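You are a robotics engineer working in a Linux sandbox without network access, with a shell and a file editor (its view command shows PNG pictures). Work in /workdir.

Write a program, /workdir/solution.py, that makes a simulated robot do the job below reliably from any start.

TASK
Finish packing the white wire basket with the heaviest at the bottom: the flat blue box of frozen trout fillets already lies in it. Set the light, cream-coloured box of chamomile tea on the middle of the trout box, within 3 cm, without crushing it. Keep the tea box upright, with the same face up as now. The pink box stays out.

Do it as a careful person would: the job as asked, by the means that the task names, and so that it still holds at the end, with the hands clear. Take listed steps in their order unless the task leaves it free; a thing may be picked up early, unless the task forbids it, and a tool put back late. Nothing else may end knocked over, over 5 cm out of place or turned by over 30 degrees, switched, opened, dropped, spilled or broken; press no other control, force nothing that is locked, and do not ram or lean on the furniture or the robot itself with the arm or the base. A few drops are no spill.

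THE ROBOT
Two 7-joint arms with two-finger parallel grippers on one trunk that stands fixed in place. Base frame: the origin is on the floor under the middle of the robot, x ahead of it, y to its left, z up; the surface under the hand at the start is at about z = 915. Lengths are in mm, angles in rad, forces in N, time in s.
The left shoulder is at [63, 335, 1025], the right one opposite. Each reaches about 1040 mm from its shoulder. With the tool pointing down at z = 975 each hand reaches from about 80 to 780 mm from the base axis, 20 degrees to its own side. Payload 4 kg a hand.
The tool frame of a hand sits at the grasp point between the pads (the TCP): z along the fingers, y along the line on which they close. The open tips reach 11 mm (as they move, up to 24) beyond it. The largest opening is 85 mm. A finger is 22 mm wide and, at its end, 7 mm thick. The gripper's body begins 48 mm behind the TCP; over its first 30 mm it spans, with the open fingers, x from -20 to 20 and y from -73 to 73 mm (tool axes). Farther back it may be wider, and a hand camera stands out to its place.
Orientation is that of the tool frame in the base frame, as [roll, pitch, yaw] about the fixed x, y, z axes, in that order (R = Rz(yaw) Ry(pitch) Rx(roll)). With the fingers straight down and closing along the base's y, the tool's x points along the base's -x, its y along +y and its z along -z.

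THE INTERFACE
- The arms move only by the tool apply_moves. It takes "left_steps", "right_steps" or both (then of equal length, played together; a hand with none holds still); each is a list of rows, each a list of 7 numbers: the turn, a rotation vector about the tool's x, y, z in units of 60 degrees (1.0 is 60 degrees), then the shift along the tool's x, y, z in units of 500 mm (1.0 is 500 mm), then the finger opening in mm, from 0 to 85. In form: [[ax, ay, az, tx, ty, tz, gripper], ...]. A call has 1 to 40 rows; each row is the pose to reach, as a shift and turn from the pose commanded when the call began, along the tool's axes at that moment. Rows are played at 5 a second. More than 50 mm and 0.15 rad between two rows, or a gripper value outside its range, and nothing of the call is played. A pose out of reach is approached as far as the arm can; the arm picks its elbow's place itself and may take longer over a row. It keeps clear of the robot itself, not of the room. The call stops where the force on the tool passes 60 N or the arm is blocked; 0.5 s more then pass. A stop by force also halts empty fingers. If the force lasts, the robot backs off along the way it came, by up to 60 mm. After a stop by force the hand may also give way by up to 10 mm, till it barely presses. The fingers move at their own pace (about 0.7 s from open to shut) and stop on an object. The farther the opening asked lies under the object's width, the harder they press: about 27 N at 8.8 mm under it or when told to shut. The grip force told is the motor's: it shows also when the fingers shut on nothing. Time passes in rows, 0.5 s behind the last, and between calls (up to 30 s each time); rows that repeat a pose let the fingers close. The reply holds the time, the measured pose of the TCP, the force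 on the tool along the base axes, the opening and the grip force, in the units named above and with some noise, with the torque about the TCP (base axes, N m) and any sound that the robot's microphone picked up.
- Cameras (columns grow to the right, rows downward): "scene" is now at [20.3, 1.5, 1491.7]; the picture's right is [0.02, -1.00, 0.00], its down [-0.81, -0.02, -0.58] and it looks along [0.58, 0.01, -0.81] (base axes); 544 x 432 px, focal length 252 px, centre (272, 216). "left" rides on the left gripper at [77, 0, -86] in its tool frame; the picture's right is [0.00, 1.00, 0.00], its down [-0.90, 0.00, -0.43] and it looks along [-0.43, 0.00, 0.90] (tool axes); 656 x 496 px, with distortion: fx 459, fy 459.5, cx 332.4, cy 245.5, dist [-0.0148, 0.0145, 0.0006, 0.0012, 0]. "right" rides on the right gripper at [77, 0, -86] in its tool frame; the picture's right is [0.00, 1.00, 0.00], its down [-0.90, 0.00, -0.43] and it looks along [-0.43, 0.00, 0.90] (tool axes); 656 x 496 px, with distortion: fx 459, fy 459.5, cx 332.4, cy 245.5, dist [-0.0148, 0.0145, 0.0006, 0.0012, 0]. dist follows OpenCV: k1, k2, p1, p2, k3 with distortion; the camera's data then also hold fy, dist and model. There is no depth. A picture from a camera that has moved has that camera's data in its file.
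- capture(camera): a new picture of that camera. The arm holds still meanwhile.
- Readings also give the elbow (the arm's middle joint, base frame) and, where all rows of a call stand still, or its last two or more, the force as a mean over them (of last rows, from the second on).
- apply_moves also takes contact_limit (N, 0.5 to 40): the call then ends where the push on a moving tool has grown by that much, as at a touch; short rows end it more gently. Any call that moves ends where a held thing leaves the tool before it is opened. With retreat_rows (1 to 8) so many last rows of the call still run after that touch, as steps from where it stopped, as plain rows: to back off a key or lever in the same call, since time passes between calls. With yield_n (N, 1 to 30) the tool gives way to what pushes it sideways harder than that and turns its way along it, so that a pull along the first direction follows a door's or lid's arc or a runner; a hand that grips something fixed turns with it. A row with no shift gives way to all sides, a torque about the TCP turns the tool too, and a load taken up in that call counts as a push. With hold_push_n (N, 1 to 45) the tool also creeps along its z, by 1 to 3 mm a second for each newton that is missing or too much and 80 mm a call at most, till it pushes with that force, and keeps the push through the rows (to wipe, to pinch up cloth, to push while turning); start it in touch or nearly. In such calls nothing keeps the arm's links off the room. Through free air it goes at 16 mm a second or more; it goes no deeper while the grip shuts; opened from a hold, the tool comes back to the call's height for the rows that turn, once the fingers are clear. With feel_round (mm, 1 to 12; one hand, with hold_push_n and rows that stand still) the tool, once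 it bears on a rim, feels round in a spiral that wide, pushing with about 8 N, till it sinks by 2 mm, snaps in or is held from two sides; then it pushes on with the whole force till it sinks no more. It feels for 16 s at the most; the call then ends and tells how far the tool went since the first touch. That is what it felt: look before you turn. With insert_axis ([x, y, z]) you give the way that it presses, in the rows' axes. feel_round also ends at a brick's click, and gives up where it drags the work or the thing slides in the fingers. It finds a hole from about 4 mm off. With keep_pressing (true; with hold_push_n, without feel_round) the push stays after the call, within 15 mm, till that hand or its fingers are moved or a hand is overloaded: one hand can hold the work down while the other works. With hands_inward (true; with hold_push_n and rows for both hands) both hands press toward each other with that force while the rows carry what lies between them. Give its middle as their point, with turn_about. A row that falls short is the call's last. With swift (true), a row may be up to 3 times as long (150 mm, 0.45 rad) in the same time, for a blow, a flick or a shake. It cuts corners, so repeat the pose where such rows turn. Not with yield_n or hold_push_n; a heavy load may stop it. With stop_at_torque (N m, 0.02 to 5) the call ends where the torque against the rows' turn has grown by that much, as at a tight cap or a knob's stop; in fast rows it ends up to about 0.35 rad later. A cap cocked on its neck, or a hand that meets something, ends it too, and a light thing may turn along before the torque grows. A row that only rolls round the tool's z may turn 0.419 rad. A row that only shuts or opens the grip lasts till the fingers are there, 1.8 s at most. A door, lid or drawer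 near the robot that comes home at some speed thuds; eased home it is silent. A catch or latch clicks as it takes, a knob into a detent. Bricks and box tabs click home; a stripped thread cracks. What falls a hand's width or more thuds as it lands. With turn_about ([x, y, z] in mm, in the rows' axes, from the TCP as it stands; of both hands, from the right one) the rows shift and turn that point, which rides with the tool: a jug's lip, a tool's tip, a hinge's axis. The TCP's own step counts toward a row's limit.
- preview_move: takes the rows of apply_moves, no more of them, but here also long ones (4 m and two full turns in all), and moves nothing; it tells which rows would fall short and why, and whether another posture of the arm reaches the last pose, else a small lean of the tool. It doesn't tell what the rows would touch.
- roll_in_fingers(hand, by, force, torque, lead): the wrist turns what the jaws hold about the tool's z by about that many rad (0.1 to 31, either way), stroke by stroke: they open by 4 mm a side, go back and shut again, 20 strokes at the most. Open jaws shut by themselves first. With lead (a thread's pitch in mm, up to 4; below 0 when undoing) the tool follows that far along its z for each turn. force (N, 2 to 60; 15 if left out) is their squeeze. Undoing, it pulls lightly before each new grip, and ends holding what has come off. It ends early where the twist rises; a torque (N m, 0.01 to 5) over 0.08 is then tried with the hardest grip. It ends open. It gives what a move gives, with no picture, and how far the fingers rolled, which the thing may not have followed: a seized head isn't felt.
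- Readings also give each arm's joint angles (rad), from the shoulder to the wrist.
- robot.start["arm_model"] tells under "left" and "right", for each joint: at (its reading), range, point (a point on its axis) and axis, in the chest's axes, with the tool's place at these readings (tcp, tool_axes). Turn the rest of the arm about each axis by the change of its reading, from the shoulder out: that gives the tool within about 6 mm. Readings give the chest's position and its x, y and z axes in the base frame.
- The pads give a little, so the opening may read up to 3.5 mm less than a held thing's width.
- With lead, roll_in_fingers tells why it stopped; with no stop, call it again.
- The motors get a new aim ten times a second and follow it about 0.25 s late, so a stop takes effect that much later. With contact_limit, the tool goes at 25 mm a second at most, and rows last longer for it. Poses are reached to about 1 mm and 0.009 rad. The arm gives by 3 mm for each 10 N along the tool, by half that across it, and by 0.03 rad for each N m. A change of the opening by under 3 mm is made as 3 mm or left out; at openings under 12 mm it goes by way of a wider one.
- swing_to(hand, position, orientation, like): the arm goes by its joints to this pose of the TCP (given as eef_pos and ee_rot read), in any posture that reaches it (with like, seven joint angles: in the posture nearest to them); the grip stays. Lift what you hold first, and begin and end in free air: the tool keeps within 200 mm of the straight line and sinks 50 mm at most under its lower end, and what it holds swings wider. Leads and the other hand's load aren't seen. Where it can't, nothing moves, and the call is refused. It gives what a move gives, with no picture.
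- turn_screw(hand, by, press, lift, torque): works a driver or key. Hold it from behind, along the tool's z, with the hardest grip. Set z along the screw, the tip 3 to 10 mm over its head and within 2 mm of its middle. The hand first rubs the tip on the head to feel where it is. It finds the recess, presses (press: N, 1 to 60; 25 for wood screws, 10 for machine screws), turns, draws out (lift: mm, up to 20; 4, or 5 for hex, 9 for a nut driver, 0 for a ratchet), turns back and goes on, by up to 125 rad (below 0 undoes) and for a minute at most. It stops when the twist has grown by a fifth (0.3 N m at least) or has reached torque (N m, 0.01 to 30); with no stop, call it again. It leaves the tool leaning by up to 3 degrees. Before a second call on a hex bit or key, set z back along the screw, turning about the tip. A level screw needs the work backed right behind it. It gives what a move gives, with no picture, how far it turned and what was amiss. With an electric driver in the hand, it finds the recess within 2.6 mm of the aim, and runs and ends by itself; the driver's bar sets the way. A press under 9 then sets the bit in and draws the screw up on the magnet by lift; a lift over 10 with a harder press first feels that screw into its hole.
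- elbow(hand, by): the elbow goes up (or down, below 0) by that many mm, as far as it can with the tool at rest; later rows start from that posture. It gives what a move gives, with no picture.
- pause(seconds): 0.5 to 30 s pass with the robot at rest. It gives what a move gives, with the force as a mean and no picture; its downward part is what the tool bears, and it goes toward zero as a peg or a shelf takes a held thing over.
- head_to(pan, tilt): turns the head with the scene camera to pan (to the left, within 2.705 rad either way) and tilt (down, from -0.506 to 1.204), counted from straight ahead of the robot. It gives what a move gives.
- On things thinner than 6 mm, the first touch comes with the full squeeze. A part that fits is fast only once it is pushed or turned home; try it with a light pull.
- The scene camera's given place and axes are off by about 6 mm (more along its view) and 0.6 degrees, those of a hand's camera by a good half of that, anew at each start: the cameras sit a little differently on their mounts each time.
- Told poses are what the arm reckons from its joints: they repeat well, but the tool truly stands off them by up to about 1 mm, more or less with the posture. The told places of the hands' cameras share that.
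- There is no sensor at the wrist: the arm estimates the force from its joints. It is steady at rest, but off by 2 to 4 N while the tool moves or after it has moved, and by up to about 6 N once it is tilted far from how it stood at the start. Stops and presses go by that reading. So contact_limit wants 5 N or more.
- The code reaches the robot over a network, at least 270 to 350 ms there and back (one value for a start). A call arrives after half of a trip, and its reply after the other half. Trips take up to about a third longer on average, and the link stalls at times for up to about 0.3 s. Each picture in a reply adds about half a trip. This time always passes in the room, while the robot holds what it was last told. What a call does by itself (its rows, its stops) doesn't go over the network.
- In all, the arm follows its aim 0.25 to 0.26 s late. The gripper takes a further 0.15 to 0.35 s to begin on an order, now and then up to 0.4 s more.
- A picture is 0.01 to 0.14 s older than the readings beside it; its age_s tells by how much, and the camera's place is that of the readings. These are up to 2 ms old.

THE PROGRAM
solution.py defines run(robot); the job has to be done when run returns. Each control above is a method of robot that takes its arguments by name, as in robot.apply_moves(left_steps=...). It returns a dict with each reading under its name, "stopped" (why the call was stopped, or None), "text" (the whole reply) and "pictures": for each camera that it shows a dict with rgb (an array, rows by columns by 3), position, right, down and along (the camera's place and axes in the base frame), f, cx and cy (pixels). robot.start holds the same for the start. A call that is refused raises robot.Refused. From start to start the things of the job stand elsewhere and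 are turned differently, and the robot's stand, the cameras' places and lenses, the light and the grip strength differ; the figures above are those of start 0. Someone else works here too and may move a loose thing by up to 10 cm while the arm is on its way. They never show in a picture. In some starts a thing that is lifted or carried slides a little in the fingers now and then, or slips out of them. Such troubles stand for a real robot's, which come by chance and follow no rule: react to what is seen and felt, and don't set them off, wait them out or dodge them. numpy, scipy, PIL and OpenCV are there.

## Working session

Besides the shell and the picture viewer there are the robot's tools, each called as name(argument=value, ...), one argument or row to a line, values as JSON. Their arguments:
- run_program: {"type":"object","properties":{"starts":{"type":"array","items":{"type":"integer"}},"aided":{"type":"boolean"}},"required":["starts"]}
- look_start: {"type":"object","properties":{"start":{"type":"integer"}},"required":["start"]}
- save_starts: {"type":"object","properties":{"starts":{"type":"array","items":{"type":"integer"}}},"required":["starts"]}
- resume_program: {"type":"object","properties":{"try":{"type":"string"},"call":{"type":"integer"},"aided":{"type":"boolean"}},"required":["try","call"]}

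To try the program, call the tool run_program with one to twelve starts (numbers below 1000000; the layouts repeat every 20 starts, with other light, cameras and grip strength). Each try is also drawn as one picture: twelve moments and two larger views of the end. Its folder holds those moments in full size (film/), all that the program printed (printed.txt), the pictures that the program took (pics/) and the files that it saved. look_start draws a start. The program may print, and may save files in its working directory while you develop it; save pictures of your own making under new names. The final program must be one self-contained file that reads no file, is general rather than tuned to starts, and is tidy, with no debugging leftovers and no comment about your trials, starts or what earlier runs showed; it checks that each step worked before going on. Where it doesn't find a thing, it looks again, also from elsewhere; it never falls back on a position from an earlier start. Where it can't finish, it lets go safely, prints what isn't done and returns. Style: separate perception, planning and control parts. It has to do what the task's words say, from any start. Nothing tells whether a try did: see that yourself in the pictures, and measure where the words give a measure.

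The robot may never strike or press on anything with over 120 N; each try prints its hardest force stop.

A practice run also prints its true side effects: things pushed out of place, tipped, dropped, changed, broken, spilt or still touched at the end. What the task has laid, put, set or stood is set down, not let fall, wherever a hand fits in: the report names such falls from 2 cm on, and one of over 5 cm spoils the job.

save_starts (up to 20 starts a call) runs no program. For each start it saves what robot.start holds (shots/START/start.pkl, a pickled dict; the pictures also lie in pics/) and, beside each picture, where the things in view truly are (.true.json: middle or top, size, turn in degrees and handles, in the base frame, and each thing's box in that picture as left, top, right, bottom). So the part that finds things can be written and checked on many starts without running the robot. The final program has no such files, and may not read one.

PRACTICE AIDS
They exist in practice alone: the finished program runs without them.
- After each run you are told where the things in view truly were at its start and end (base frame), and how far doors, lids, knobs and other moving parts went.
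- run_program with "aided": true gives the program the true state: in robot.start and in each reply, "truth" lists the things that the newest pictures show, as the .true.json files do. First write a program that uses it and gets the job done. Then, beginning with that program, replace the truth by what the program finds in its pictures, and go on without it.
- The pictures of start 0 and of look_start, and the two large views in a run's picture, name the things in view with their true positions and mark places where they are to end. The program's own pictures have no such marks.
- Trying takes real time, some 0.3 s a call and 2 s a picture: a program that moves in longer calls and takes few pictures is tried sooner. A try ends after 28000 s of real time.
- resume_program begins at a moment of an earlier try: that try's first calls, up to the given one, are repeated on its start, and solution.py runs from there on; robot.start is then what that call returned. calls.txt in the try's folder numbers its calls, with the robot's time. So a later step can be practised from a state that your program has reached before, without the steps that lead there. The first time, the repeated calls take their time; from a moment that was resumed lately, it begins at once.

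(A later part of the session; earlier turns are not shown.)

```bash
cd /workdir; cat dev/p1_see.py
```

```text
# ---------------------------------------------------------------- perception

def ramp(value, low, high):
    return np.clip((value - low) / (high - low), 0, 1)


class View:
    """An undistorted picture with its camera, and the boxes known to block the view."""

    def __init__(self, picture, blockers=(), offset=0.0):
        self.origin = np.array(picture["position"], float) + offset
        self.axes = np.array([picture[k] for k in ("right", "down", "along")], float)
        self.focal = np.array([picture["f"], picture.get("fy", picture["f"])], float)
        self.middle = np.array([picture["cx"], picture["cy"]], float)
        rgb = np.asarray(picture["rgb"], np.float32)
        self.height, self.width = rgb.shape[:2]
        if picture.get("dist") is not None:
            matrix = np.array([[self.focal[0], 0, self.middle[0]], [0, self.focal[1], self.middle[1]], [0, 0, 1]])
            maps = cv2.initUndistortRectifyMap(matrix, np.array(picture["dist"], float), None, matrix,
                                               (self.width, self.height), cv2.CV_32FC1)
            rgb = cv2.remap(rgb, *maps, cv2.INTER_LINEAR, borderMode=cv2.BORDER_REPLICATE)
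        red, green, blue = cv2.split(cv2.GaussianBlur(rgb, (0, 0), 0.8))
        self.light = (red + green + blue) / 3
        self.channels = cv2.merge([self.light, 2.5 * (red - green), 2.5 * (green - blue)])
        soft = np.log(cv2.GaussianBlur(rgb, (0, 0), 1.3) + 6)
        self.hue = soft[..., :2] - soft[..., 1:]        # log red/green, log green/blue
        self.free = np.zeros((self.height, self.width), np.uint8)
        self.free[4:-4, 4:-4] = 1
        self.hide(blockers)
        self.counter_light, self.counter_hue = self._counter_colour()

    def hide(self, boxes):
        for box in boxes:
            self.free[self.mask(box.corners(), grow=5) > 0] = 0

    def depth(self, points):
        return (points - self.origin) @ self.axes[2]

    def project(self, points):
        local = (points - self.origin) @ self.axes.T
        return self.middle + self.focal * local[..., :2] / np.maximum(local[..., 2:], 5.0)

    def on_plane(self, pixels, z):
        """Where the pixels' rays meet the level plane at height z."""
        flat = (np.asarray(pixels, float) - self.middle) / self.focal
        rays = flat @ self.axes[:2] + self.axes[2]
        return self.origin + rays * (z - self.origin[2]) / np.minimum(rays[..., 2:], -1e-3)

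    def pixels_per_mm(self, point):
        return self.focal[0] / max(self.depth(point), 20.0)

    def outline(self, points):
        return cv2.convexHull(np.clip(self.project(points), -4000, 4000).astype(np.float32))[:, 0]

    def mask(self, points, grow=0):
        """The pixels inside the outline of these points."""
        mask = np.zeros((self.height, self.width), np.uint8)
        outline = np.round(self.outline(points)).astype(np.int32)
        cv2.fillConvexPoly(mask, outline, 1)
        if grow:
            cv2.polylines(mask, [outline], True, int(grow > 0), 2 * abs(grow))
        return mask

    @staticmethod
    def sample(image, pixels):
        pixels = np.asarray(pixels, np.float32)
        grid = pixels.reshape(len(pixels), -1, 2)
        values = cv2.remap(image, grid[..., 0].copy(), grid[..., 1].copy(), cv2.INTER_LINEAR)
        return values.reshape(pixels.shape[:-1] + image.shape[2:])

    def _counter_colour(self):
        """Brightness and hue of the counter, which stand for the light and the colour cast."""
        pixels = np.mgrid[0:self.width:4, 0:self.height:4].reshape(2, -1).T
        shown = in_work_area(self.on_plane(pixels, COUNTER_Z)) & (self.free[pixels[:, 1], pixels[:, 0]] > 0)
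        columns, rows = (pixels[shown] if shown.sum() > 200 else pixels).T
        light = self.light[rows, columns]
        darkest, usual, brightest = np.percentile(light, (5, 60, 97))
        dark = light <= np.clip(0.55 * brightest, darkest, usual)
        return max(float(np.median(light[dark])), 15.0), np.median(self.hue[rows, columns][dark], axis=0)


def in_work_area(points):
    (x_low, x_high), (y_low, y_high) = WORK_AREA
    return (points[..., 0] > x_low) & (points[..., 0] < x_high) & (points[..., 1] > y_low) & (points[..., 1] < y_high)


def colour_map(view, colour):
    """How well each pixel suits "cream", "pink" or "label" (the trout box's pale top), from 0 to 1."""
    red, yellow = np.moveaxis(view.hue - view.counter_hue, -1, 0)
    bright = ramp(view.light / view.counter_light, 1.3, 1.9)
    if colour == "cream":
        return bright * ramp(yellow, 0.03, 0.08) * ramp(yellow, 0.36, 0.28) * ramp(red - yellow, 0.07, 0.02)
    if colour == "pink":
        return bright * ramp(red, 0.04, 0.09) * ramp(red, 0.45, 0.35) * ramp(red - yellow, 0.02, 0.07)
    return ramp(view.light / view.counter_light, 1.6, 2.4) * ramp(yellow, 0.09, 0.04) * ramp(red, 0.10, 0.05)


def likeness_map(view, patch):
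    """How well each pixel suits the colour found in the patch: 0 if dark, half if only as bright, else 1."""
    hue, light = np.median(view.hue[patch], axis=0), np.median(view.light[patch])
    same_hue = ramp(np.linalg.norm(view.hue - hue, axis=-1), 0.14, 0.05)
    floor = min(max(0.35 * light, 1.15 * view.counter_light), 0.6 * light)
    return ((0.5 + 0.5 * same_hue) * ramp(view.light, floor, floor + 0.2 * light)).astype(np.float32)


@dataclass(frozen=True)
class Sighting:
    box: Box
    support: float      # share of the unhidden outline that lies on an edge in the picture
    fill: float         # how well the top face has the box's colour
    shown: float        # share of the outline that is in the picture and unhidden

    @property
    def merit(self):
        return self.support + 0.5 * self.fill


def face_corners(box, top_only):
    corners = box.corners()
    return corners[CORNER_SIGNS[:, 2] > 0] if top_only else corners


def fit_region(view, likeness, box, top_only, yaws):
    """Slide and turn a standing box till its outline covers the most pixels of its colour."""
    shrink = max(1, int(view.pixels_per_mm(box.centre) * 2))
    gain = ((likeness - 0.4) * view.free)[::shrink, ::shrink]
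    mask = np.zeros(gain.shape, np.uint8)
    offsets = face_corners(replace(box, centre=np.zeros(3), axes=np.eye(3)), top_only)

    def covered(x, y, yaw):
        cos, sin = np.cos(yaw), np.sin(yaw)
        corners = offsets @ [[cos, sin, 0], [-sin, cos, 0], [0, 0, 1]] + [x, y, box.centre[2]]
        outline = np.round(view.outline(corners) * 8 / shrink).astype(np.int32)
        left, top = np.maximum(outline.min(axis=0) // 8, 0)
        right, bottom = np.maximum(outline.max(axis=0) // 8 + 2, 0)
        mask[top:bottom, left:right] = 0
        cv2.fillConvexPoly(mask, outline, 1, shift=3)
        return float((gain[top:bottom, left:right] * mask[top:bottom, left:right]).sum())

    def climb(pose, steps):
        best = covered(*pose)
        for step in steps:
            for _ in range(8):
                trials = pose + np.vstack([np.eye(3), -np.eye(3)]) * [step, step, step / 60]
                scores = [covered(*trial) for trial in trials]
                if max(scores) <= best:
                    break
                best, pose = max(scores), trials[np.argmax(scores)]
        return best, pose

    rough = sorted((climb(np.array([*box.centre[:2], yaw]), (12, 5)) for yaw in yaws), key=lambda r: -r[0])
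    poses = [climb(pose, (2.5, 1))[1] for _, pose in rough[:2]]
    return [Box(np.array([x, y, box.centre[2]]), turn("z", yaw), box.size) for x, y, yaw in poses]


def edge_samples(view, box, top_only):
    """Points on the box's outline, in its own axes, with the outward normal of each in the picture."""
    half = box.size / 2
    eye = box.inward(view.origin)
    centre = view.project(face_corners(box, top_only).mean(axis=0))
    points, normals = [], []
    for axis, signs in itertools.product(range(3), itertools.product((-1, 1), repeat=2)):
        others = [a for a in range(3) if a != axis]
        facing = [eye[a] * s > half[a] for a, s in zip(others, signs)]
        if not (axis < 2 and signs[1] > 0 if top_only else facing[0] != facing[1]):
            continue
        ends = np.zeros((2, 3))
        ends[:, axis] = -half[axis], half[axis]
        ends[:, others] = half[others] * signs
        start, end = view.project(box.outward(ends))
        length = np.linalg.norm(end - start)
        if length < 6:
            continue
        normal = np.array([end[1] - start[1], start[0] - end[0]]) / length
        shares = np.linspace(0.08, 0.92, int(np.clip(length / 4, 3, 30)))[:, None]
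        points.append(ends[0] + shares * (ends[1] - ends[0]))
        normals.append(np.tile(normal * np.sign(normal @ (start - centre)), (len(shares), 1)))
    if not points:
        return np.zeros((0, 3)), np.zeros((0, 2))
    return np.vstack(points), np.vstack(normals)


def find_edges(view, likeness, pixels, normals, reach):
    """Along each normal, the offset of the best step out of the box's colour, and its strength."""
    steps = np.arange(-reach - 3, reach + 3.1, 1.0)
    tangents = normals[:, ::-1] * [1, -1]
    grid = (pixels[:, None, None] + steps[:, None, None] * normals[:, None, None]
            + np.array([-2.0, 0.0, 2.0])[:, None] * tangents[:, None, None])
    colour = view.sample(view.channels, grid).mean(axis=2)
    like = view.sample(likeness, grid).mean(axis=2)
    slope = np.linalg.norm(colour[:, 2:] - colour[:, :-2], axis=-1)
    inner = slope[:, 2:-2]
    peaked = (inner >= slope[:, 1:-3]) & (inner >= slope[:, 3:-1])
    score = peaked * np.sqrt(inner) * (0.15 + like[:, :-6]) * (1.3 - like[:, 6:])
    best = np.argmax(score * (1 - 0.3 * (steps[3:-3] / reach) ** 2), axis=1)
    rows = np.arange(len(pixels))
    before, peak, after = (slope[rows, best + k] for k in (1, 2, 3))
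    between = 0.5 * (before - after) / np.minimum(before - 2 * peak + after, -1e-6)
    return steps[3:-3][best] + np.clip(between, -0.5, 0.5), peak * peaked[rows, best]


def fit_edges(view, likeness, box, slack, reaches, top_only=False):
    """Draw the box's outline onto the picture's edges.

    slack gives how far the box may shift along and turn about each of its own axes;
    reaches are the search widths in pixels, one for each round.
    """
    slack = np.array(slack, float)
    least_edge = 7.0

    def moved(change):
        return Box(box.outward(change[:3] * slack[:3]),
                   box.axes @ Rotation.from_rotvec(change[3:] * slack[3:]).as_matrix(), box.size)

    change = np.zeros(6)
    for reach in reaches:
        points, normals = edge_samples(view, moved(change), top_only)
        if len(points) < 12:
            return None
        pixels = view.project(moved(change).outward(points))
        unhidden = view.sample(view.free, pixels) > 0
        if unhidden.sum() < 12:
            return None
        points, normals, pixels = points[unhidden], normals[unhidden], pixels[unhidden]
        offsets, strength = find_edges(view, likeness, pixels, normals, reach)
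        targets, found = pixels + offsets[:, None] * normals, strength > least_edge

        def misses(change):
            return ((view.project(moved(change).outward(points)) - targets) * normals).sum(axis=1)

        for scale in (reach / 2, reach / 4, reach / 8 + 0.4):
            miss = misses(change)
            slopes = np.stack([(misses(change + 1e-3 * e) - miss) / 1e-3 for e in np.eye(6)], axis=1)
            weighted = slopes.T * found / (1 + (miss / scale) ** 2) / 4
            change = change - np.linalg.solve(weighted @ slopes + np.eye(6), weighted @ miss + change)
    result = moved(change)
    inside = (view.mask(face_corners(result, True), grow=-2) & view.free) > 0
    if not inside.any():
        return None
    tolerance = 1.0 + 0.4 * view.pixels_per_mm(result.centre)
    return Sighting(result, float(np.mean(found & (np.abs(misses(change)) < tolerance))),
                    float(likeness[inside].mean()), float(unhidden.mean()))


def colour_blobs(view, suits, z, width, area):
    """The patches of a colour that are about wide and large enough for a box's top at height z."""
    scale = view.focal[0] / max(view.origin[2] - z, 60.0)
    kernel = cv2.getStructuringElement(cv2.MORPH_ELLIPSE, (int(width * scale * 0.1) * 2 + 1,) * 2)
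    solid = cv2.morphologyEx((suits > 0.5).astype(np.uint8) & view.free, cv2.MORPH_OPEN, kernel)
    count, labels, stats, middles = cv2.connectedComponentsWithStats(solid)
    blobs = []
    for k in range(1, count):
        point = view.on_plane(middles[k], z)
        share = stats[k, cv2.CC_STAT_AREA] / view.pixels_per_mm(point) ** 2 / area
        if in_work_area(point) and 0.2 < share < 5:
            blobs.append((abs(np.log(share)), k, point))
    return [(labels == k, point) for _, k, point in sorted(blobs)[:5]]


STANDING_SLACK = (30, 30, 3, 1e-4, 1e-4, 0.4)
SEARCH_YAWS = np.arange(6) * np.pi / 6


def fit_standing(view, likeness, guess, top_only=False):
    """The best fit near the guess for a box that stands level at the guess's height."""
    scale = view.pixels_per_mm(guess.centre)
    reaches = [int(np.clip(mm * scale, 2, 14)) for mm in (7, 5, 3, 2)]
    fits = [fit_edges(view, likeness, box, STANDING_SLACK, reaches, top_only)
            for box in fit_region(view, likeness, guess, top_only, SEARCH_YAWS)]
    return max(filter(None, fits), key=lambda s: s.merit, default=None)


def find_plain_box(view, colour, stances, plausible=lambda box: True):
    """The best sighting of a box of one colour; stances are the (size, foot height) it may have."""
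    size, foot = stances[0]
    sightings = []
    for patch, _ in colour_blobs(view, colour_map(view, colour), foot + size[2], min(size), size[0] * size[1]):
        likeness = likeness_map(view, patch)
        middle = np.argwhere(patch).mean(axis=0)[::-1]
        for size, foot in stances:
            x, y, _ = view.on_plane(middle, foot + 0.7 * size[2])
            sightings.append(fit_standing(view, likeness, Box.standing(x, y, foot, 0.0, size)))
    good = [s for s in sightings if s and s.support > 0.6 and s.fill > 0.7 and s.shown > 0.6 and plausible(s.box)]
    return max(good, key=lambda s: s.merit, default=None)


def find_trout(view):
    """The trout box, by its pale label with dark print."""
    likeness = colour_map(view, "label").astype(np.float32)
    smear = 12 * view.focal[0] / (view.origin[2] - TROUT_TOP)
    smooth = cv2.GaussianBlur(likeness, (0, 0), smear)
    sightings = []
    for _, (x, y, _) in colour_blobs(view, smooth, TROUT_TOP, TROUT_SIZE[0], TROUT_SIZE[0] * TROUT_SIZE[1]):
        guess = Box.standing(x, y, TROUT_TOP - TROUT_SIZE[2], 0.0, TROUT_SIZE)
        sightings.append(fit_standing(view, likeness, guess, top_only=True))
    good = [s for s in sightings if s and s.support > 0.45 and s.fill > 0.6 and s.shown > 0.6]
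    return max(good, key=lambda s: s.merit, default=None)


def track_trout(view, trout):
    """The trout box near its known place, also when much of it is hidden."""
    likeness = colour_map(view, "label").astype(np.float32)
    scale = view.pixels_per_mm(trout.centre)
    reaches = [int(np.clip(mm * scale, 2, 14)) for mm in (9, 5, 3, 2)]
    sighting = fit_edges(view, likeness, trout, (10, 10, 1, 1e-4, 1e-4, 0.05), reaches, top_only=True)
    return sighting if sighting and sighting.support > 0.65 and sighting.fill > 0.55 else None


def find_basket(views, trout):
    """The basket round the trout box: the pose that lays its wire frames on thin bright lines."""
    half = np.array(BASKET_SIZE[:2]) / 2 - WIRE / 2
    run = np.linspace(-0.8, 0.8, 24)[:, None]
    ring = np.vstack([half * (run * np.eye(2)[k] + sign * np.eye(2)[1 - k]) for k in (0, 1) for sign in (-1, 1)])
    frames = np.vstack([np.c_[ring, np.full(len(ring), COUNTER_Z + z)] for z in BASKET_FRAMES])
    play = half[0] - TROUT_SIZE[0] / 2
    shifts = np.array(list(itertools.product(np.arange(-play, play, 3), np.arange(-9, 10, 1.5), [0.0])))
    yaws = trout.yaw + np.radians(np.arange(-3, 4))
    middles = np.array([trout.centre * [1, 1, 0] + shifts @ turn("z", yaw).T for yaw in yaws])
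    scores = np.zeros(middles.shape[:2])
    for view in views:
        width = int(WIRE * view.pixels_per_mm(trout.centre + 120 * UP)) * 2 + 3
        lines = cv2.morphologyEx(view.light, cv2.MORPH_TOPHAT, np.ones((width, width), np.uint8))
        lines = cv2.GaussianBlur(np.minimum(lines / view.counter_light, 1.5), (0, 0), 1.0) * view.free
        for k, yaw in enumerate(yaws):
            points = middles[k][:, None] + frames @ turn("z", yaw).T
            scores[k] += view.sample(lines, view.project(points)).mean(axis=1) / len(views)
    k, n = np.unravel_index(scores.argmax(), scores.shape)
    if scores[k, n] < 1.5 * np.median(scores):
        return None
    return Box.standing(*middles[k, n, :2], COUNTER_Z, yaws[k], BASKET_SIZE)


def mount_error(sightings):
    """The hand camera's offset from its told place, in the tool's axes.

    sightings are (tool axes, trout box) from opposite headings: a sideways offset
    turns with the tool while the box stays, and the height of the box is known.
    """
    equations = np.vstack([np.c_[np.eye(3)[:, :2], -axes] for axes, _ in sightings])
    seen = np.concatenate([box.centre - (TROUT_TOP - TROUT_SIZE[2] / 2) * UP for _, box in sightings])
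    return np.linalg.lstsq(equations, seen, rcond=None)[0][2:]


def print_share(view, box):
    """The share of the box's top face that is covered by print."""
    scale = view.pixels_per_mm(box.centre)
    face = (view.mask(face_corners(box, True), grow=-int(3 * scale + 2)) & view.free) > 0
    if not face.any():
        return 0.0
    width = int(3 * scale) * 2 + 3
    strokes = cv2.morphologyEx(view.light, cv2.MORPH_BLACKHAT, np.ones((width, width), np.uint8))
    return float(np.mean(strokes[face] > 0.15 * np.median(view.light[face])))


HELD_SLACK = (15, 3, 15, 0.015, 0.25, 0.015)


def track_held(view, expected):
    """The tea box between the pads, where it may have slid or swung since it was last seen."""
    patch = (view.mask(face_corners(replace(expected, size=expected.size * [0.6, 0.6, 1]), True)) & view.free) > 0
    if not patch.any():
        return None
    likeness = likeness_map(view, patch)
    best = None
    for swing, along, sunk in itertools.product((0, -0.17, 0.17, -0.35, 0.35), (0, -10, 10), (0, 9, 18, 27)):
        guess = Box(expected.outward(np.array([along, 0.0, -sunk])), expected.axes @ turn("y", swing), expected.size)
        sighting = fit_edges(view, likeness, guess, HELD_SLACK, (24, 14, 8, 4))
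        if sighting and (best is None or sighting.merit > best.merit + 0.02):
            best = sighting
        if best and best.support > 0.92:
            break
    return best if best and best.support > 0.65 and best.fill > 0.7 else None
```

```bash
cd /workdir; cat dev/p3_plan.py; cat dev/p4_ctl.py
```

```text
# ---------------------------------------------------------------- planning

OPEN = 85.0
GRIP_UNDER = 3.0                # the opening asked lies this far under the box's width: a light hold
DRAG_OPENING = 45.0
TRAVEL_Z = RIM_Z + 80.0         # at this height the hand and a held box clear everything
STANDOFF = 24.0                 # fingertips over the box for the last look
LEAST_CLEARANCE = 5.0
CAMERA_PLACE = np.array([77.0, 0.0, -86.0])
CAMERA_AXES = np.array([[0.0, 1.0, 0.0], [-0.90, 0.0, -0.43], [-0.43, 0.0, 0.90]])
HAND_BODY = [Box.spanning((-24, -40, -75), (24, 40, -48)),      # palm
             Box.spanning((-39, -39, -150), (39, 39, -75)),     # gripper housing
             Box.spanning((-58, -16, -116), (-35, 16, -72)),    # connector
             Box.spanning((62, -16, -120), (108, 16, -78)),     # camera
             Box.spanning((-47, -50, -180), (92, 50, -140))]    # wrist


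@dataclass(frozen=True)
class Pose:
    """A pose of the tool with its closing line level.

    heading is the way that the camera looks, counted on through full turns;
    lean tips the wrist toward the camera's side.
    """
    position: np.ndarray
    heading: float
    lean: float = 0.0

    @property
    def axes(self):
        return turn("z", self.heading) @ np.diag([-1.0, 1.0, -1.0]) @ turn("y", -self.lean)

    def shifted(self, shift):
        return replace(self, position=self.position + shift)

    def at_height(self, z):
        return self.shifted((z - self.position[2]) * UP)

    def toward(self, other, share):
        return Pose(self.position + share * (other.position - self.position),
                    self.heading + share * (other.heading - self.heading),
                    self.lean + share * (other.lean - self.lean))

    def carries(self, box):
        return box.carried_by(self.position, self.axes)

    def sees(self, box):
        return box.seen_from(self.position, self.axes)


def tip_reach(opening):
    """How far the fingertips stand beyond the TCP."""
    return 24.0 - 13.0 * (opening / 85.0) ** 2.4


def finger_boxes(opening, margin=0.0):
    """The pads and their links, in the tool's axes."""
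    gap, tip = opening / 2, tip_reach(opening)
    one_side = [((-11, gap, tip - 38), (11, gap + 7.5, tip)),
                ((-14, gap + 5, tip - 50), (14, gap + 16, tip - 24)),
                ((-20, gap, -95), (20, 0.45 * gap + 55, tip - 43))]
    boxes = [Box.spanning(np.array(low) - margin, np.array(high) + margin) for low, high in one_side]
    return boxes + [replace(box, centre=box.centre * [1, -1, 1]) for box in boxes]


def surface_points(boxes):
    return np.vstack([box.surface(9.0) for box in boxes])


class Arm:
    """What the left arm reaches with its elbow up."""

    def __init__(self, start):
        points = np.array(start["arm_model"]["left"]["point"])
        shoulder, elbow, wrist = points[1], points[3], points[5]
        self.shoulder = shoulder + start["chest position"]
        self.upper = np.linalg.norm(elbow - shoulder)
        self.fore = np.linalg.norm(wrist - elbow)
        self.hand = np.linalg.norm(start["arm_model"]["left"]["tcp"] - wrist)

    def bearing(self, point):
        return float(np.arctan2(point[1] - self.shoulder[1], point[0] - self.shoulder[0]))

    def unwound(self, pose):
        """The same pose with its heading in the last joint's one turn."""
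        middle = self.bearing(pose.position) + np.pi
        return replace(pose, heading=middle + wrap(pose.heading - middle))

    def posture(self, pose):
        """Rough joint angles for the pose, or None beyond the arm's length."""
        along = pose.axes[:, 2]
        span = pose.position - self.hand * along - self.shoulder
        length = np.linalg.norm(span)
        if not 0.5 * self.upper < length < self.upper + self.fore - 15:
            return None
        bearing, rise = np.arctan2(span[1], span[0]), np.arcsin(span[2] / length)
        at_shoulder = np.arccos((self.upper ** 2 + length ** 2 - self.fore ** 2) / (2 * self.upper * length))
        at_wrist = np.arccos((self.fore ** 2 + length ** 2 - self.upper ** 2) / (2 * self.fore * length))
        forearm = np.cos(rise - at_wrist) * level(bearing) + np.sin(rise - at_wrist) * UP
        return [-bearing, np.pi / 2 - rise - at_shoulder, 0.0, at_shoulder + at_wrist, 0.0,
                np.arccos(forearm @ along), np.pi + bearing - pose.heading]

    def reaches(self, pose):
        joints = self.posture(pose)
        return joints is not None and joints[3] < 2.45 and joints[5] < 1.98 and abs(joints[6]) < 2.8


@dataclass(frozen=True)
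class Layout:
    """The things that the hand has to keep clear of."""
    trout: Box
    basket: Box
    pink: Box = None

    def obstacles(self):
        x, y, z = self.basket.size / 2
        out, wide = BASKET_HANDLE
        spans = [((-x, y - WIRE, -z), (x, y, z)), ((x - WIRE, -y, -z), (x, y, z)),
                 ((x, -wide / 2, -z), (x + out, wide / 2, z))]
        parts = [Box.spanning(*span) for span in spans]
        parts += [replace(part, centre=-part.centre) for part in parts]
        boxes = [part.carried_by(self.basket.centre, self.basket.axes) for part in parts] + [self.trout]
        return boxes + ([self.pink] if self.pink else [])

    def in_basket(self, point):
        return bool((np.abs(self.basket.inward(point))[:2] < self.basket.size[:2] / 2).all())

    def support_under(self, point):
        if (np.abs(self.trout.inward(point))[:2] < self.trout.size[:2] / 2).all():
            return TROUT_TOP
        return COUNTER_Z + WIRE * self.in_basket(point)

    def with_trout(self, trout):
        """The layout after the basket has gone along with the trout box to this place."""
        turned = turn("z", wrap(trout.yaw - self.trout.yaw, np.pi))
        moved = Box(np.append(trout.centre[:2], self.trout.centre[2]), turned @ self.trout.axes, self.trout.size)
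        basket = self.basket.seen_from(self.trout.centre, self.trout.axes).carried_by(moved.centre, moved.axes)
        return replace(self, trout=moved, basket=basket)


@dataclass(frozen=True)
class Move:
    """A pose at a thing, and the free way from it up to travel height."""
    pose: Pose
    way_out: list


def plan_setting(held, point, heading):
    """The pose that stands the held box level, with the middle of its foot on the point."""
    pose = Pose(np.array(point, float), heading, float(np.arctan2(held.axes[0, 2], -held.axes[2, 2])))
    box = pose.carries(held)
    return pose.shifted(point - np.append(box.centre[:2], box.foot))


class Planner:
    def __init__(self, arm, layout, margin=LEAST_CLEARANCE):
        self.arm, self.layout, self.margin = arm, layout, margin
        self.obstacles = layout.obstacles()
        self.body = surface_points(HAND_BODY)
        self.open_hand = np.vstack([self.body, surface_points(finger_boxes(OPEN))])

    def clearance(self, pose, points):
        """Least distance from the obstacles. They stand on the counter, so it only grows on the way up."""
        placed = pose.position + points @ pose.axes.T
        return min([placed[:, 2].min() - COUNTER_Z] + [box.distance(placed).min() for box in self.obstacles])

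    def way_out(self, pose, points, least_rise=60):
        """Straight up as far as the arm reaches, then by the shortest clear line to travel height."""
        top = pose
        while top.position[2] < TRAVEL_Z:
            higher = top.at_height(min(top.position[2] + 10, TRAVEL_Z))
            if not self.arm.reaches(higher):
                break
            top = higher
        else:
            return [top]
        if top.position[2] < pose.position[2] + least_rise:
            return None
        for radius, angle in itertools.product((40, 80, 120, 170, 220), np.arange(16) * np.pi / 8):
            via = top.shifted(radius * level(angle)).at_height(TRAVEL_Z)
            if self.arm.reaches(via) and all(self.clearance(top.toward(via, share), points) > self.margin + 5
                                             for share in np.linspace(0, 1, 12)):
                return [top, via]
        return None

    def loaded_hand(self, held):
        return np.vstack([self.open_hand, held.surface(9.0)])

    def grasp(self, tea, least=0.0):
        """The plainest hold across the tea box that is in reach, clear, and allows setting it down."""
        options = []
        for side, lean, along, depth in itertools.product((0, np.pi), (0, -0.26, 0.26), (0, -12, 12, -24, 24), (24, 16)):
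            position = tea.outward(np.array([along, 0.0, tea.size[2] / 2 - depth]))
            pose = self.arm.unwound(Pose(position, tea.yaw + side, lean))
            cost = 5 * abs(lean) + abs(along) / 12 + (24 - depth) / 5 + 0.3 * abs(pose.heading - np.pi)
            options.append((cost, pose))
        best, best_cost = None, np.inf
        for cost, pose in sorted(options, key=lambda option: option[0]):
            if cost >= best_cost or not self.arm.reaches(pose):
                continue
            held = pose.sees(tea)
            clearance = self.clearance(pose, self.open_hand)
            cost += max(self.margin + 13 - clearance, 0) / 3
            if clearance < max(self.margin, least) or cost >= best_cost or held.distance(self.body).min() < 8:
                continue
            way_out = self.way_out(pose, self.loaded_hand(held))
            if way_out and self.placing(held):
                best, best_cost = Move(pose, way_out), cost
        return best

    def setting(self, held, point, yaw):
        """Setting the held box on the point with its length along the yaw, one way round or the other."""
        for heading in wrap(yaw, np.pi) + np.array([np.pi, 0.0]):
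            pose = self.arm.unwound(plan_setting(held, point, heading))
            if self.arm.reaches(pose) and self.clearance(pose, self.open_hand) > LEAST_CLEARANCE - 2:
                way_out = self.way_out(pose, self.loaded_hand(held))
                if way_out:
                    return Move(pose, way_out)
        return None

    def placing(self, held):
        """Setting the held box on the middle of the trout box, lengthwise in the basket."""
        return self.setting(held, np.append(self.layout.trout.centre[:2], TROUT_TOP), self.layout.basket.yaw)

    def drag_goals(self, tea):
        """Shifts that bring a hemmed-in or far tea box to where it can be taken, shortest first."""
        if self.layout.in_basket(tea.centre):
            yield (self.layout.trout.centre - tea.centre) * [1, 1, 0]
            return
        skin = replace(tea, size=tea.size - [0, 0, 10]).surface(9.0)

        def gap(shift):
            return min(box.distance(skin + shift).min() for box in self.obstacles)

        nearest_x = min(tea.centre[0], self.layout.basket.corners()[:, 0].min() + 60)
        for length in (30, 50, 75, 100, 140, 190):
            for shift in sorted((length * level(k * np.pi / 8) for k in range(16)), key=lambda s: -gap(s)):
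                if (tea.centre[0] + shift[0] > nearest_x - 1
                        and all(gap(share * shift) > min(gap(0.0) - 1, 12) for share in np.linspace(0.1, 1, 10))
                        and self.grasp(tea.shifted(shift), self.margin + 10)):
                    yield shift

    def drag(self, tea):
        """A touch with the fingertips on the box's top, and the shift to slide it by."""
        hand = np.vstack([self.body, surface_points(finger_boxes(DRAG_OPENING))])
        for shift in self.drag_goals(tea):
            direction = np.arctan2(shift[1], shift[0])
            touch = tea.centre + tea.size[2] / 2 * UP - 12 * level(direction)
            for lean, side in itertools.product((0.3, 0.55), (1, -1)):
                pose = self.arm.unwound(Pose(touch, direction + np.pi * (side > 0), side * lean))
                pose = pose.shifted(-pose.axes @ [11 * side, 0, tip_reach(DRAG_OPENING)])
                poses = [pose.shifted(share * shift) for share in np.linspace(0, 1, 6)]
                if all(self.arm.reaches(p) and self.clearance(p, hand) > self.margin for p in poses):
                    ways = [self.way_out(p, hand) for p in (poses[0], poses[-1])]
                    if all(ways):
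                        return Move(poses[0], ways[0]), Move(poses[-1], ways[1])
        return None


def plan_look(arm, box, heading, any_heading=True):
    """A pose at travel height from which the hand camera shows the whole box between the fingers."""
    inward = -level(arm.bearing(box.centre))
    swings = (0, 0.5, -0.5, 1, -1, 1.5, -1.5, 2, -2, 2.5, -2.5) if any_heading else (0, 0.2, -0.2, 0.4, -0.4)
    for swing, pull in itertools.product(swings, range(0, 281, 20)):
        position = box.centre - 30 * level(heading + swing) + pull * inward
        pose = arm.unwound(Pose(position, heading + swing).at_height(TRAVEL_Z))
        right, down, along = CAMERA_AXES @ (pose.sees(box).corners() - CAMERA_PLACE).T
        framed = (np.abs(right) < 0.55 * along) & (down > -0.46 * along)
        unhidden = (down < 0.15 * along) | ((np.abs(right) < 0.28 * along) & (down < 0.42 * along))
        if arm.reaches(pose) and (framed & unhidden).all():
            return pose
    return None


# ---------------------------------------------------------------- control

ROW_TURN = 0.12
MOST_ROWS = 40


class Hand:
    """Moves one hand along poses and keeps its readings."""

    def __init__(self, robot, side):
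        self.robot, self.side = robot, side
        self.reading = robot.start
        self.opening = OPEN
        self.aim = self._as_pose(0.0)
        self.aim_axes = self.axes

    @property
    def position(self):
        return np.array(self.reading[self.side + "_eef_pos"], float)

    @property
    def axes(self):
        return Rotation.from_euler("xyz", self.reading[self.side + "_ee_rot"]).as_matrix()

    @property
    def width(self):
        return self.reading[self.side + "_grip_width"]

    @property
    def squeeze(self):
        return self.reading[self.side + "_grip_force"]

    def _as_pose(self, near_heading):
        axes = self.axes
        heading = near_heading + wrap(np.arctan2(-axes[0, 1], axes[1, 1]) - near_heading)
        return Pose(self.position, heading, float(np.arctan2(axes[:, 2] @ level(heading), -axes[2, 2])))

    def _note(self, reading, asked):
        """Take in a reply; asked are the poses of the call. Tells whether the last was reached."""
        self.reading = reading
        misses = [np.linalg.norm(pose.position - self.position)
                  + 100 * Rotation.from_matrix(pose.axes.T @ self.axes).magnitude() for pose in asked]
        reached = not reading["stopped"] and misses[-1] < 8
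        if reached and "out of reach" not in reading["text"]:
            self.aim, self.aim_axes = asked[-1], asked[-1].axes
        else:
            self.aim, self.aim_axes = self._as_pose(asked[int(np.argmin(misses))].heading), self.axes
        return reached

    def _play(self, poses, **options):
        rows = [[*Rotation.from_matrix(self.aim_axes.T @ pose.axes).as_rotvec() / (np.pi / 3),
                 *(pose.position - self.aim.position) @ self.aim_axes / 500, self.opening] for pose in poses]
        steps = {self.side + "_steps": np.array(rows).tolist()}
        return self._note(self.robot.apply_moves(**steps, **options), [self.aim] + poses)

    def _rows(self, waypoints, step):
        """Poses along the waypoints, no more than step apart, eased at the ends of long steps."""
        poses, last = [], self.aim
        for goal in waypoints:
            count = max(np.linalg.norm(goal.position - last.position) / step,
                        abs(goal.heading - last.heading) / ROW_TURN + abs(goal.lean - last.lean) / ROW_TURN)
            ease = [0.35, 0.7] if step > 8 and count > 2 else []
            paces = ease + [1.0] * int(np.ceil(max(count - 2 * sum(ease), 0.1))) + ease[::-1]
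            poses += [last.toward(goal, share) for share in np.cumsum(paces) / sum(paces)]
            last = goal
        return poses

    def move(self, waypoints, step=30.0, contact=None):
        """Go through the waypoints; with contact, stop at a push of that size. Tells whether it arrived."""
        poses = self._rows(waypoints, step)
        options = {"contact_limit": contact} if contact else {}
        while poses:
            count = 1
            while count < min(len(poses), MOST_ROWS) and abs(poses[count].heading - self.aim.heading) < 2.7:
                count += 1
            if not self._play(poses[:count], **options):
                return False
            poses = poses[count:]
        return True

    def swing(self, pose, joints):
        """Go by the joints to the pose, in the posture nearest to the given one."""
        try:
            reading = self.robot.swing_to(hand=self.side, position=pose.position.tolist(), like=list(map(float, joints)),
                                          orientation=Rotation.from_matrix(pose.axes).as_euler("xyz").tolist())
        except self.robot.Refused:
            return False
        return self._note(reading, [pose])

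    def set_opening(self, opening):
        self.opening = float(opening)
        self._play([self.aim] * 4)

    def holds(self, width):
        return self.opening < width and self.squeeze > 1.5 and abs(self.width - width) < 6
```

```bash
cd /workdir; cat dev/p5_job.py; cat dev/hooks.py
```

```text
# ---------------------------------------------------------------- the job

READY = Pose(np.array([330.0, 230.0, 1210.0]), 0.5)
ASIDE = Pose(np.array([330.0, 440.0, 1200.0]), 1.2)
RIGHT_PARK = Pose(np.array([250.0, -560.0, 1200.0]), -2.0)
RIGHT_PARK_JOINTS = [-0.9, 0.0, 0.0, 1.4, 0.0, 1.75, 2.0]
HEAD_POSES = [(0.0, 1.0), (-0.35, 0.95), (0.35, 0.95), (0.0, 0.8)]
SEARCH_SPOTS = [(x, y) for x, ys in ((300, (-260, -60, 140, 340)), (480, (340, 140, -60, -220))) for y in ys]
TEA_STANCES = [(TEA_SIZE, COUNTER_Z), (TEA_SIZE, TROUT_TOP), (TEA_SIZE[::-1], COUNTER_Z), (TEA_SIZE[::-1], TROUT_TOP)]
CENTRED = 15.0          # the tea box counts as on the middle within this distance
LEAST_DEPTH = 3.0       # a box whose top has slid down to this near the TCP is taken anew
ATTEMPTS = 12


class Unfinished(Exception):
    """The job cannot be completed; the message tells what is in the way."""


def level_distance(one, other):
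    return float(np.linalg.norm((one.centre - other.centre)[:2]))


def yaw_between(one, other):
    return wrap(other.yaw - one.yaw, np.pi)


class Job:
    def __init__(self, robot):
        self.robot = robot
        self.hand = Hand(robot, "left")
        self.arm = Arm(robot.start)
        self.mount = np.zeros(3)            # the hand camera's offset, in the tool's axes
        self.scene_offset = np.zeros(3)     # brings the scene camera in line with the hand camera
        self.head = None
        self.margin = LEAST_CLEARANCE
        self.layout = None
        self.tea = None                     # where the tea box was last seen standing
        self.held = None                    # the tea box in the tool's axes, while it is held

    @property
    def planner(self):
        return Planner(self.arm, self.layout, self.margin)

    def carry_out(self):
        self.clear_view()
        self.find_layout()
        for _ in range(ATTEMPTS):
            self.find_tea()
            if self.tea_is_placed():
                self.travel(READY)
                return
            if self.pick():
                self.place()
        raise Unfinished("the attempts are used up")

    # -- looking

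    def hand_view(self, hide_fingers=True):
        picture = self.robot.capture(camera="left")["pictures"]["left"]
        view = View(picture, offset=self.hand.axes @ self.mount)
        if hide_fingers:
            view.hide(self.fingers())
        return view

    def fingers(self):
        return [self.in_room(box) for box in finger_boxes(self.hand.width, margin=3.0)]

    def in_room(self, box):
        return box.carried_by(self.hand.position, self.hand.axes)

    def scene_views(self):
        """One picture after another from the head, each from another head pose."""
        for head in HEAD_POSES:
            if head != self.head:
                self.robot.head_to(pan=head[0], tilt=head[1])
                self.head = head
            yield View(self.robot.capture(camera="scene")["pictures"]["scene"], offset=self.scene_offset)

    def search_views(self):
        """One picture after another from the hand, each over another part of the counter."""
        for x, y in SEARCH_SPOTS:
            pose = plan_look(self.arm, Box.standing(x, y, COUNTER_Z, 0.0, TEA_SIZE), self.hand.aim.heading)
            if pose:
                self.travel(pose)
                yield self.hand_view()

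    def all_views(self):
        yield from self.scene_views()
        self.travel(ASIDE)
        yield from self.scene_views()
        yield from self.search_views()

    def look_at(self, box, heading, any_heading=True):
        pose = plan_look(self.arm, box, heading, any_heading)
        if pose is None:
            return None
        self.travel(pose)
        return self.hand_view()

    def find_layout(self):
        """Find the trout box, the basket and the pink box, and true up both cameras on the trout box."""
        for view in self.all_views():
            rough = find_trout(view)
            if rough and self.measure_layout(rough.box):
                return
        raise Unfinished("the trout box in its basket was not found")

    def measure_layout(self, rough):
        looks = []
        for heading in wrap(rough.yaw, np.pi) + np.array([0.2, np.pi]):
            view = self.look_at(rough, heading, any_heading=False)
            sighting = view and find_trout(view)
            if not sighting:
                return False
            looks.append((view, self.hand.axes, sighting.box))
        error = mount_error([(axes, box) for _, axes, box in looks])
        if np.linalg.norm(error[:2]) > 13:
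            return False
        self.mount = self.mount + error
        for view, axes, _ in looks:
            view.origin = view.origin + axes @ error
        trout = looks[-1][2].shifted(looks[-1][1] @ error)
        views = [view for view, _, _ in looks]
        scene = next(self.scene_views())
        seen = find_trout(scene)
        if seen and level_distance(seen.box, trout) < 40:
            shift = (trout.centre - seen.box.centre) * [1, 1, 0]
            self.scene_offset, scene.origin = self.scene_offset + shift, scene.origin + shift
            views.append(scene)
        basket = find_basket(views, trout)
        if basket is None:
            return False
        self.layout = Layout(trout, basket)
        self.note_pink(scene, 5.0)
        return True

    def note_pink(self, view, doubt):
        sighting = find_plain_box(view, "pink", [(PINK_SIZE, COUNTER_Z)])
        if sighting:
            self.layout = replace(self.layout, pink=replace(sighting.box, size=sighting.box.size + 2 * doubt))

    def note_trout(self, sighting, least):
        """Take over a sighting of the trout box if it lies at least so far off. Tells whether it did."""
        trout = self.layout.trout
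        moved = bool(sighting) and (level_distance(sighting.box, trout) > least
                                    or abs(yaw_between(sighting.box, trout)) > 0.06)
        if moved:
            self.layout = self.layout.with_trout(sighting.box)
        return moved

    def tea_in(self, view):
        def supported(box):
            return abs(box.foot - self.layout.support_under(box.centre)) < 12

        sighting = find_plain_box(view, "cream", TEA_STANCES, supported)
        return sighting and sighting.box

    def find_tea(self):
        """Find the tea box from afar, then measure it with the hand camera from above."""
        for view in self.all_views():
            self.note_trout(find_trout(view), 8.0)
            self.note_pink(view, 5.0)
            rough = self.tea_in(view) or self.tea
            self.tea = None
            if rough and self.measure_tea(rough):
                return
        raise Unfinished("the tea box was not found standing on the counter or on the trout box")

    def measure_tea(self, rough):
        move = self.planner.grasp(rough) if rough.size[0] == TEA_SIZE[0] else None
        view = self.look_at(rough, move.pose.heading if move else self.hand.aim.heading)
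        self.tea = view and self.tea_in(view)
        if not self.tea:
            return False
        if self.tea.size[2] != TEA_SIZE[2] or print_share(view, self.tea) > 0.02:
            raise Unfinished("the tea box has fallen over")
        self.note_pink(view, 1.0)
        if self.layout.in_basket(self.tea.centre):
            view.hide([self.tea])
            self.note_trout(find_trout(view), 0.0)
        return True

    def tea_is_placed(self):
        return abs(self.tea.foot - TROUT_TOP) < 10 and level_distance(self.tea, self.layout.trout) < CENTRED

    def check_hold(self):
        """Feel and look whether the box is still held, and how it lies in the fingers. Returns the view, or None."""
        if not self.hand.holds(TEA_SIZE[1]):
            self.held = None
            return None
        view = self.hand_view(hide_fingers=False)
        sighting = track_held(view, self.in_room(self.held))
        if sighting:
            self.held = sighting.box.seen_from(self.hand.position, self.hand.axes)
        return view

    def held_well(self):
        """Whether the pads still lie well within the box's side."""
        along, _, height = self.held.inward(np.zeros(3))
        return abs(along) < self.held.size[0] / 2 - 14 and height < self.held.size[2] / 2 - LEAST_DEPTH

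    # -- moving

    def clear_view(self):
        """Raise both hands, park the right one and bring the left arm into its working posture."""
        right = Hand(self.robot, "right")
        for hand, pose, joints in ((right, RIGHT_PARK, RIGHT_PARK_JOINTS), (self.hand, READY, self.arm.posture(READY))):
            if hand.position[2] < pose.position[2] - 15:
                hand.move([hand.aim.at_height(pose.position[2])])
            if not hand.swing(pose, joints):
                hand.move([pose])

    def travel(self, pose):
        """Go to a pose at travel height. Tells whether it got there without losing the box."""
        if self.hand.move([pose], step=22.0 if self.held else 35.0):
            return True
        if self.held and not self.hand.holds(TEA_SIZE[1]):
            return False
        if self.hand.reading["stopped"]:
            self.rise()
        if not (self.hand.swing(pose, self.arm.posture(pose)) or self.hand.move([pose], step=10.0, contact=10.0)):
            raise Unfinished("the arm cannot get to where it has to go")
        return True

    def descend(self, waypoints, step=10.0, contact=7.0):
        """Go down under guard; a stop that does not come again at the same place was no obstacle."""
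        for waypoint in waypoints:
            stopped_at = None
            while not self.hand.move([waypoint], step=step, contact=contact):
                if self.held and not self.hand.holds(TEA_SIZE[1]):
                    return False
                if stopped_at is not None and np.linalg.norm(self.hand.position - stopped_at) < 4:
                    return False
                stopped_at = self.hand.position
        return True

    def rise(self):
        """Back up to travel height by a clear way."""
        pose = self.hand.aim
        if pose.position[2] > TRAVEL_Z - 3:
            return True
        planner = self.layout and self.planner
        way = planner and planner.way_out(pose, planner.loaded_hand(self.held) if self.held else planner.open_hand, 0)
        return self.hand.move(way or [pose.at_height(TRAVEL_Z)], step=20.0)

    def let_go(self):
        self.held = None
        self.hand.set_opening(OPEN)
        if self.hand.width < OPEN - 5:
            self.hand.set_opening(OPEN)
        self.rise()

    def come_down(self, move, height):
        """From travel height to so high over the move's pose."""
        if not self.travel(move.way_out[-1]):
            return False
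        return self.descend(move.way_out[-2::-1] + [move.pose.shifted(height * UP)])

    def blocked(self):
        """After a touch where none was planned: back off and keep a wider berth."""
        self.margin = min(self.margin + 4, 17)
        self.let_go()
        return False

    # -- the steps

    def pick(self):
        """Take the tea box and lift it to travel height. Tells whether it is held well there."""
        move = self.planner.grasp(self.tea)
        if move is None:
            self.slide_free()
            return False
        height = self.tea.top + STANDOFF + tip_reach(OPEN) - move.pose.position[2]
        if not self.come_down(move, height):
            return self.blocked()
        pose = self.line_up(move.pose, height)
        if pose is None:
            self.rise()
            return False
        if not self.descend([pose], step=5.0, contact=6.0):
            return self.blocked()
        if not self.grip():
            self.let_go()
            return False
        if self.hand.move([pose.shifted(20 * UP)], step=7.0):
            self.rise()
        if not self.check_hold():
            self.let_go()
            return False
        if not self.held_well():
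            self.put_back()
            return False
        return True

    def line_up(self, pose, height):
        """Follow the box from just above till two looks agree. Returns the pose to take it in, or None."""
        for _ in range(3):
            seen = self.tea_in(self.hand_view())
            if not seen or seen.size[2] != self.tea.size[2]:
                return None
            shift, turned = level_distance(seen, self.tea), yaw_between(self.tea, seen)
            position = seen.centre + turn("z", turned) @ (pose.position - self.tea.centre)
            pose = replace(pose, position=position, heading=pose.heading + turned)
            self.tea, planner = seen, self.planner
            if shift > 12 or abs(turned) > 0.2 or planner.clearance(pose, planner.open_hand) < self.margin - 3:
                return None
            if shift > 1.5 or abs(turned) > 0.02:
                self.hand.move([pose.shifted(height * UP)], step=5.0)
            if shift < 4 and abs(turned) < 0.04:
                return pose
        return None

    def grip(self):
        """Close lightly on the box. Tells whether it lies well between the pads."""
        self.hand.set_opening(TEA_SIZE[1] - GRIP_UNDER)
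        if self.hand.squeeze < 3:
            self.hand.set_opening(self.hand.opening - 3)
        self.held = self.hand.aim.sees(self.tea)
        return bool(self.check_hold()) and self.held_well()

    def slide_free(self):
        """Slide a hemmed-in or far tea box along by a light touch on its top."""
        drag = self.planner.drag(self.tea)
        if drag is None:
            raise Unfinished("the hand finds no room to take the tea box")
        start, end = drag
        self.hand.set_opening(DRAG_OPENING)
        if self.come_down(start, 12.0) and not self.hand.move([start.pose.shifted(-8 * UP)], step=1.2, contact=5.0):
            z = self.hand.aim.position[2] - 1.0
            if abs(z - start.pose.position[2]) < 7:
                self.hand.move([start.pose.at_height(z), end.pose.at_height(z)], step=4.0, contact=14.0)
        self.hand.move([self.hand.aim.shifted(25 * UP)], step=8.0)
        self.rise()
        self.let_go()

    def place(self):
        """Carry the box over the trout box, set it down there and let go."""
        for _ in range(4):
            move = self.planner.placing(self.held)
            if move is None:
                break
            self.travel(move.way_out[-1])
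            view = self.check_hold()
            if not view:
                return self.let_go()
            if self.trout_has_moved(view):
                continue
            middle = np.append(self.layout.trout.centre[:2], TROUT_TOP)
            if self.set_down(move, middle) or not self.held:
                return self.let_go()
            self.rise()
        return self.put_back()

    def trout_has_moved(self, view):
        view.hide([self.in_room(self.held), *self.fingers()])
        sighting = track_trout(view, self.layout.trout)
        if sighting:
            return self.note_trout(sighting, 5.0)
        return self.note_trout(next(filter(None, map(find_trout, self.scene_views())), None), 8.0)

    def set_down(self, move, point):
        """Lower the held box till its foot rests on the point. Tells whether it does."""
        heading = move.pose.heading
        self.come_down(replace(move, pose=plan_setting(self.held, point, heading)), 22.0)
        touches = 0
        for _ in range(5):
            if not self.check_hold():
                return False
            gap = self.in_room(self.held).foot - point[2]
            if gap > 35:
                return False
            if gap < (2, 4, 10)[touches]:
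                return True
            goal = plan_setting(self.held, point, heading)
            if gap > 12 and not self.hand.move([goal.shifted(7 * UP)], step=3.0, contact=6.0):
                continue
            if not self.hand.move([goal.shifted(-5 * UP)], step=1.2, contact=5.0):
                touches = min(touches + 1, 2)
        return False

    def put_back(self):
        """Set the held box down where it was taken from."""
        self.rise()
        point = np.append(self.tea.centre[:2], self.layout.support_under(self.tea.centre))
        move = self.planner.setting(self.held, point, self.tea.yaw)
        if move is None or not self.set_down(move, point) and self.held:
            self.hand.move([self.hand.aim.at_height(COUNTER_Z)], step=3.0, contact=6.0)
        self.let_go()

    def withdraw(self):
        """Leave nothing held and the hand clear."""
        try:
            if self.held:
                self.put_back()
            else:
                self.let_go()
        except (Unfinished, self.robot.Refused) as trouble:
            print(f"The hand could not be cleared: {trouble}.")


def run(robot):
    job = Job(robot)
    try:
        job.carry_out()
        print("Done: the tea box stands on the middle of the trout box.")
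    except (Unfinished, robot.Refused) as trouble:
        job.withdraw()
        print(f"Not done: the tea box does not stand on the middle of the trout box, as {trouble}.")


# ---- dev hooks
import pickle as _pk, sys as _sys, time as _time
_LOG=open('log.txt','w'); _SHOTS=[]; _T={}
_N={'chamomile tea box':'tea','box of frozen trout fillets':'trout','freezer basket':'basket','fruit pectin box':'pink'}
def _log(*a): print(*a,file=_LOG,flush=True)
def _where():
    f=_sys._getframe(2); n=[]
    while f:
        if isinstance(f.f_locals.get('self'),Job) and f.f_code.co_name!='carry_out': n.append(f.f_code.co_name)
        f=f.f_back
    return '/'.join(n[::-1])
class _Spy:
    def __init__(s,r): s._r=r; s.start=r.start; s.Refused=r.Refused; s.last=r.start
    def __getattr__(s,name):
        def call(**k):
            w=_where(); r=getattr(s._r,name)(**k)
            for t in r.get('truth',[]):
                if t['name'] in _N: _T[_N[t['name']]]=t
            tt=_T.get('tea'); tt='| tea %s %s %s'%(tt['centre'],tt['yaw'],tt['tilt']) if tt else ''
            if name=='capture':
                c=k['camera']; _SHOTS.append(dict(tag=w,cam=c,pic=r['pictures'][c],truth=dict(_T),mount=_JOB[0].mount.copy(),read={a:b for a,b in s.last.items() if a not in('pictures','truth')}))
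                _log('   cap#%d'%(len(_SHOTS)-1),c,w,tt)
            else:
                s.last=r; extra=[l[:110] for l in r['text'].split('\n') if 'reach' in l or 'sound' in l or 'hear' in l]
                _log(r['time_s'],name[:5],w,r['left_eef_pos'],'Fz',r['left_ft_force'][2],'w',r['left_grip_width'],r['left_grip_force'],(r['stopped'] or '').split(';')[0][-45:],tt,*extra)
            return r
        return call
_JOB=[]
def _fmt(b): return None if not b else '%s yaw %.1f tilt %.1f h %d'%(np.round(b.centre,1).tolist(),np.degrees(b.yaw),np.degrees(b.tilt),b.size[2])
def _wrap(name,show):
    f=getattr(Job,name)
    def g(self,*a,**k):
        r=f(self,*a,**k); _log('      >',name,show(self,r)); return r
    setattr(Job,name,g)
_i=Job.__init__
def _init(s,r): _i(s,r); _JOB.append(s)
Job.__init__=_init
_wrap('tea_in',lambda s,r:_fmt(r))
_wrap('check_hold',lambda s,r:(bool(r),s.held and np.round(s.held.centre,1).tolist(),s.held and _fmt(s.in_room(s.held))))
_wrap('measure_layout',lambda s,r:(r,s.mount.round(1),s.scene_offset.round(1),*((_fmt(s.layout.trout),_fmt(s.layout.basket),_fmt(s.layout.pink)) if r else ())))
_run=run
def run(robot):
    t=_time.process_time()
    try: _run(_Spy(robot))
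    finally: _pk.dump(_SHOTS,open('shots.pkl','wb')); _log('cpu',_time.process_time()-t)
```

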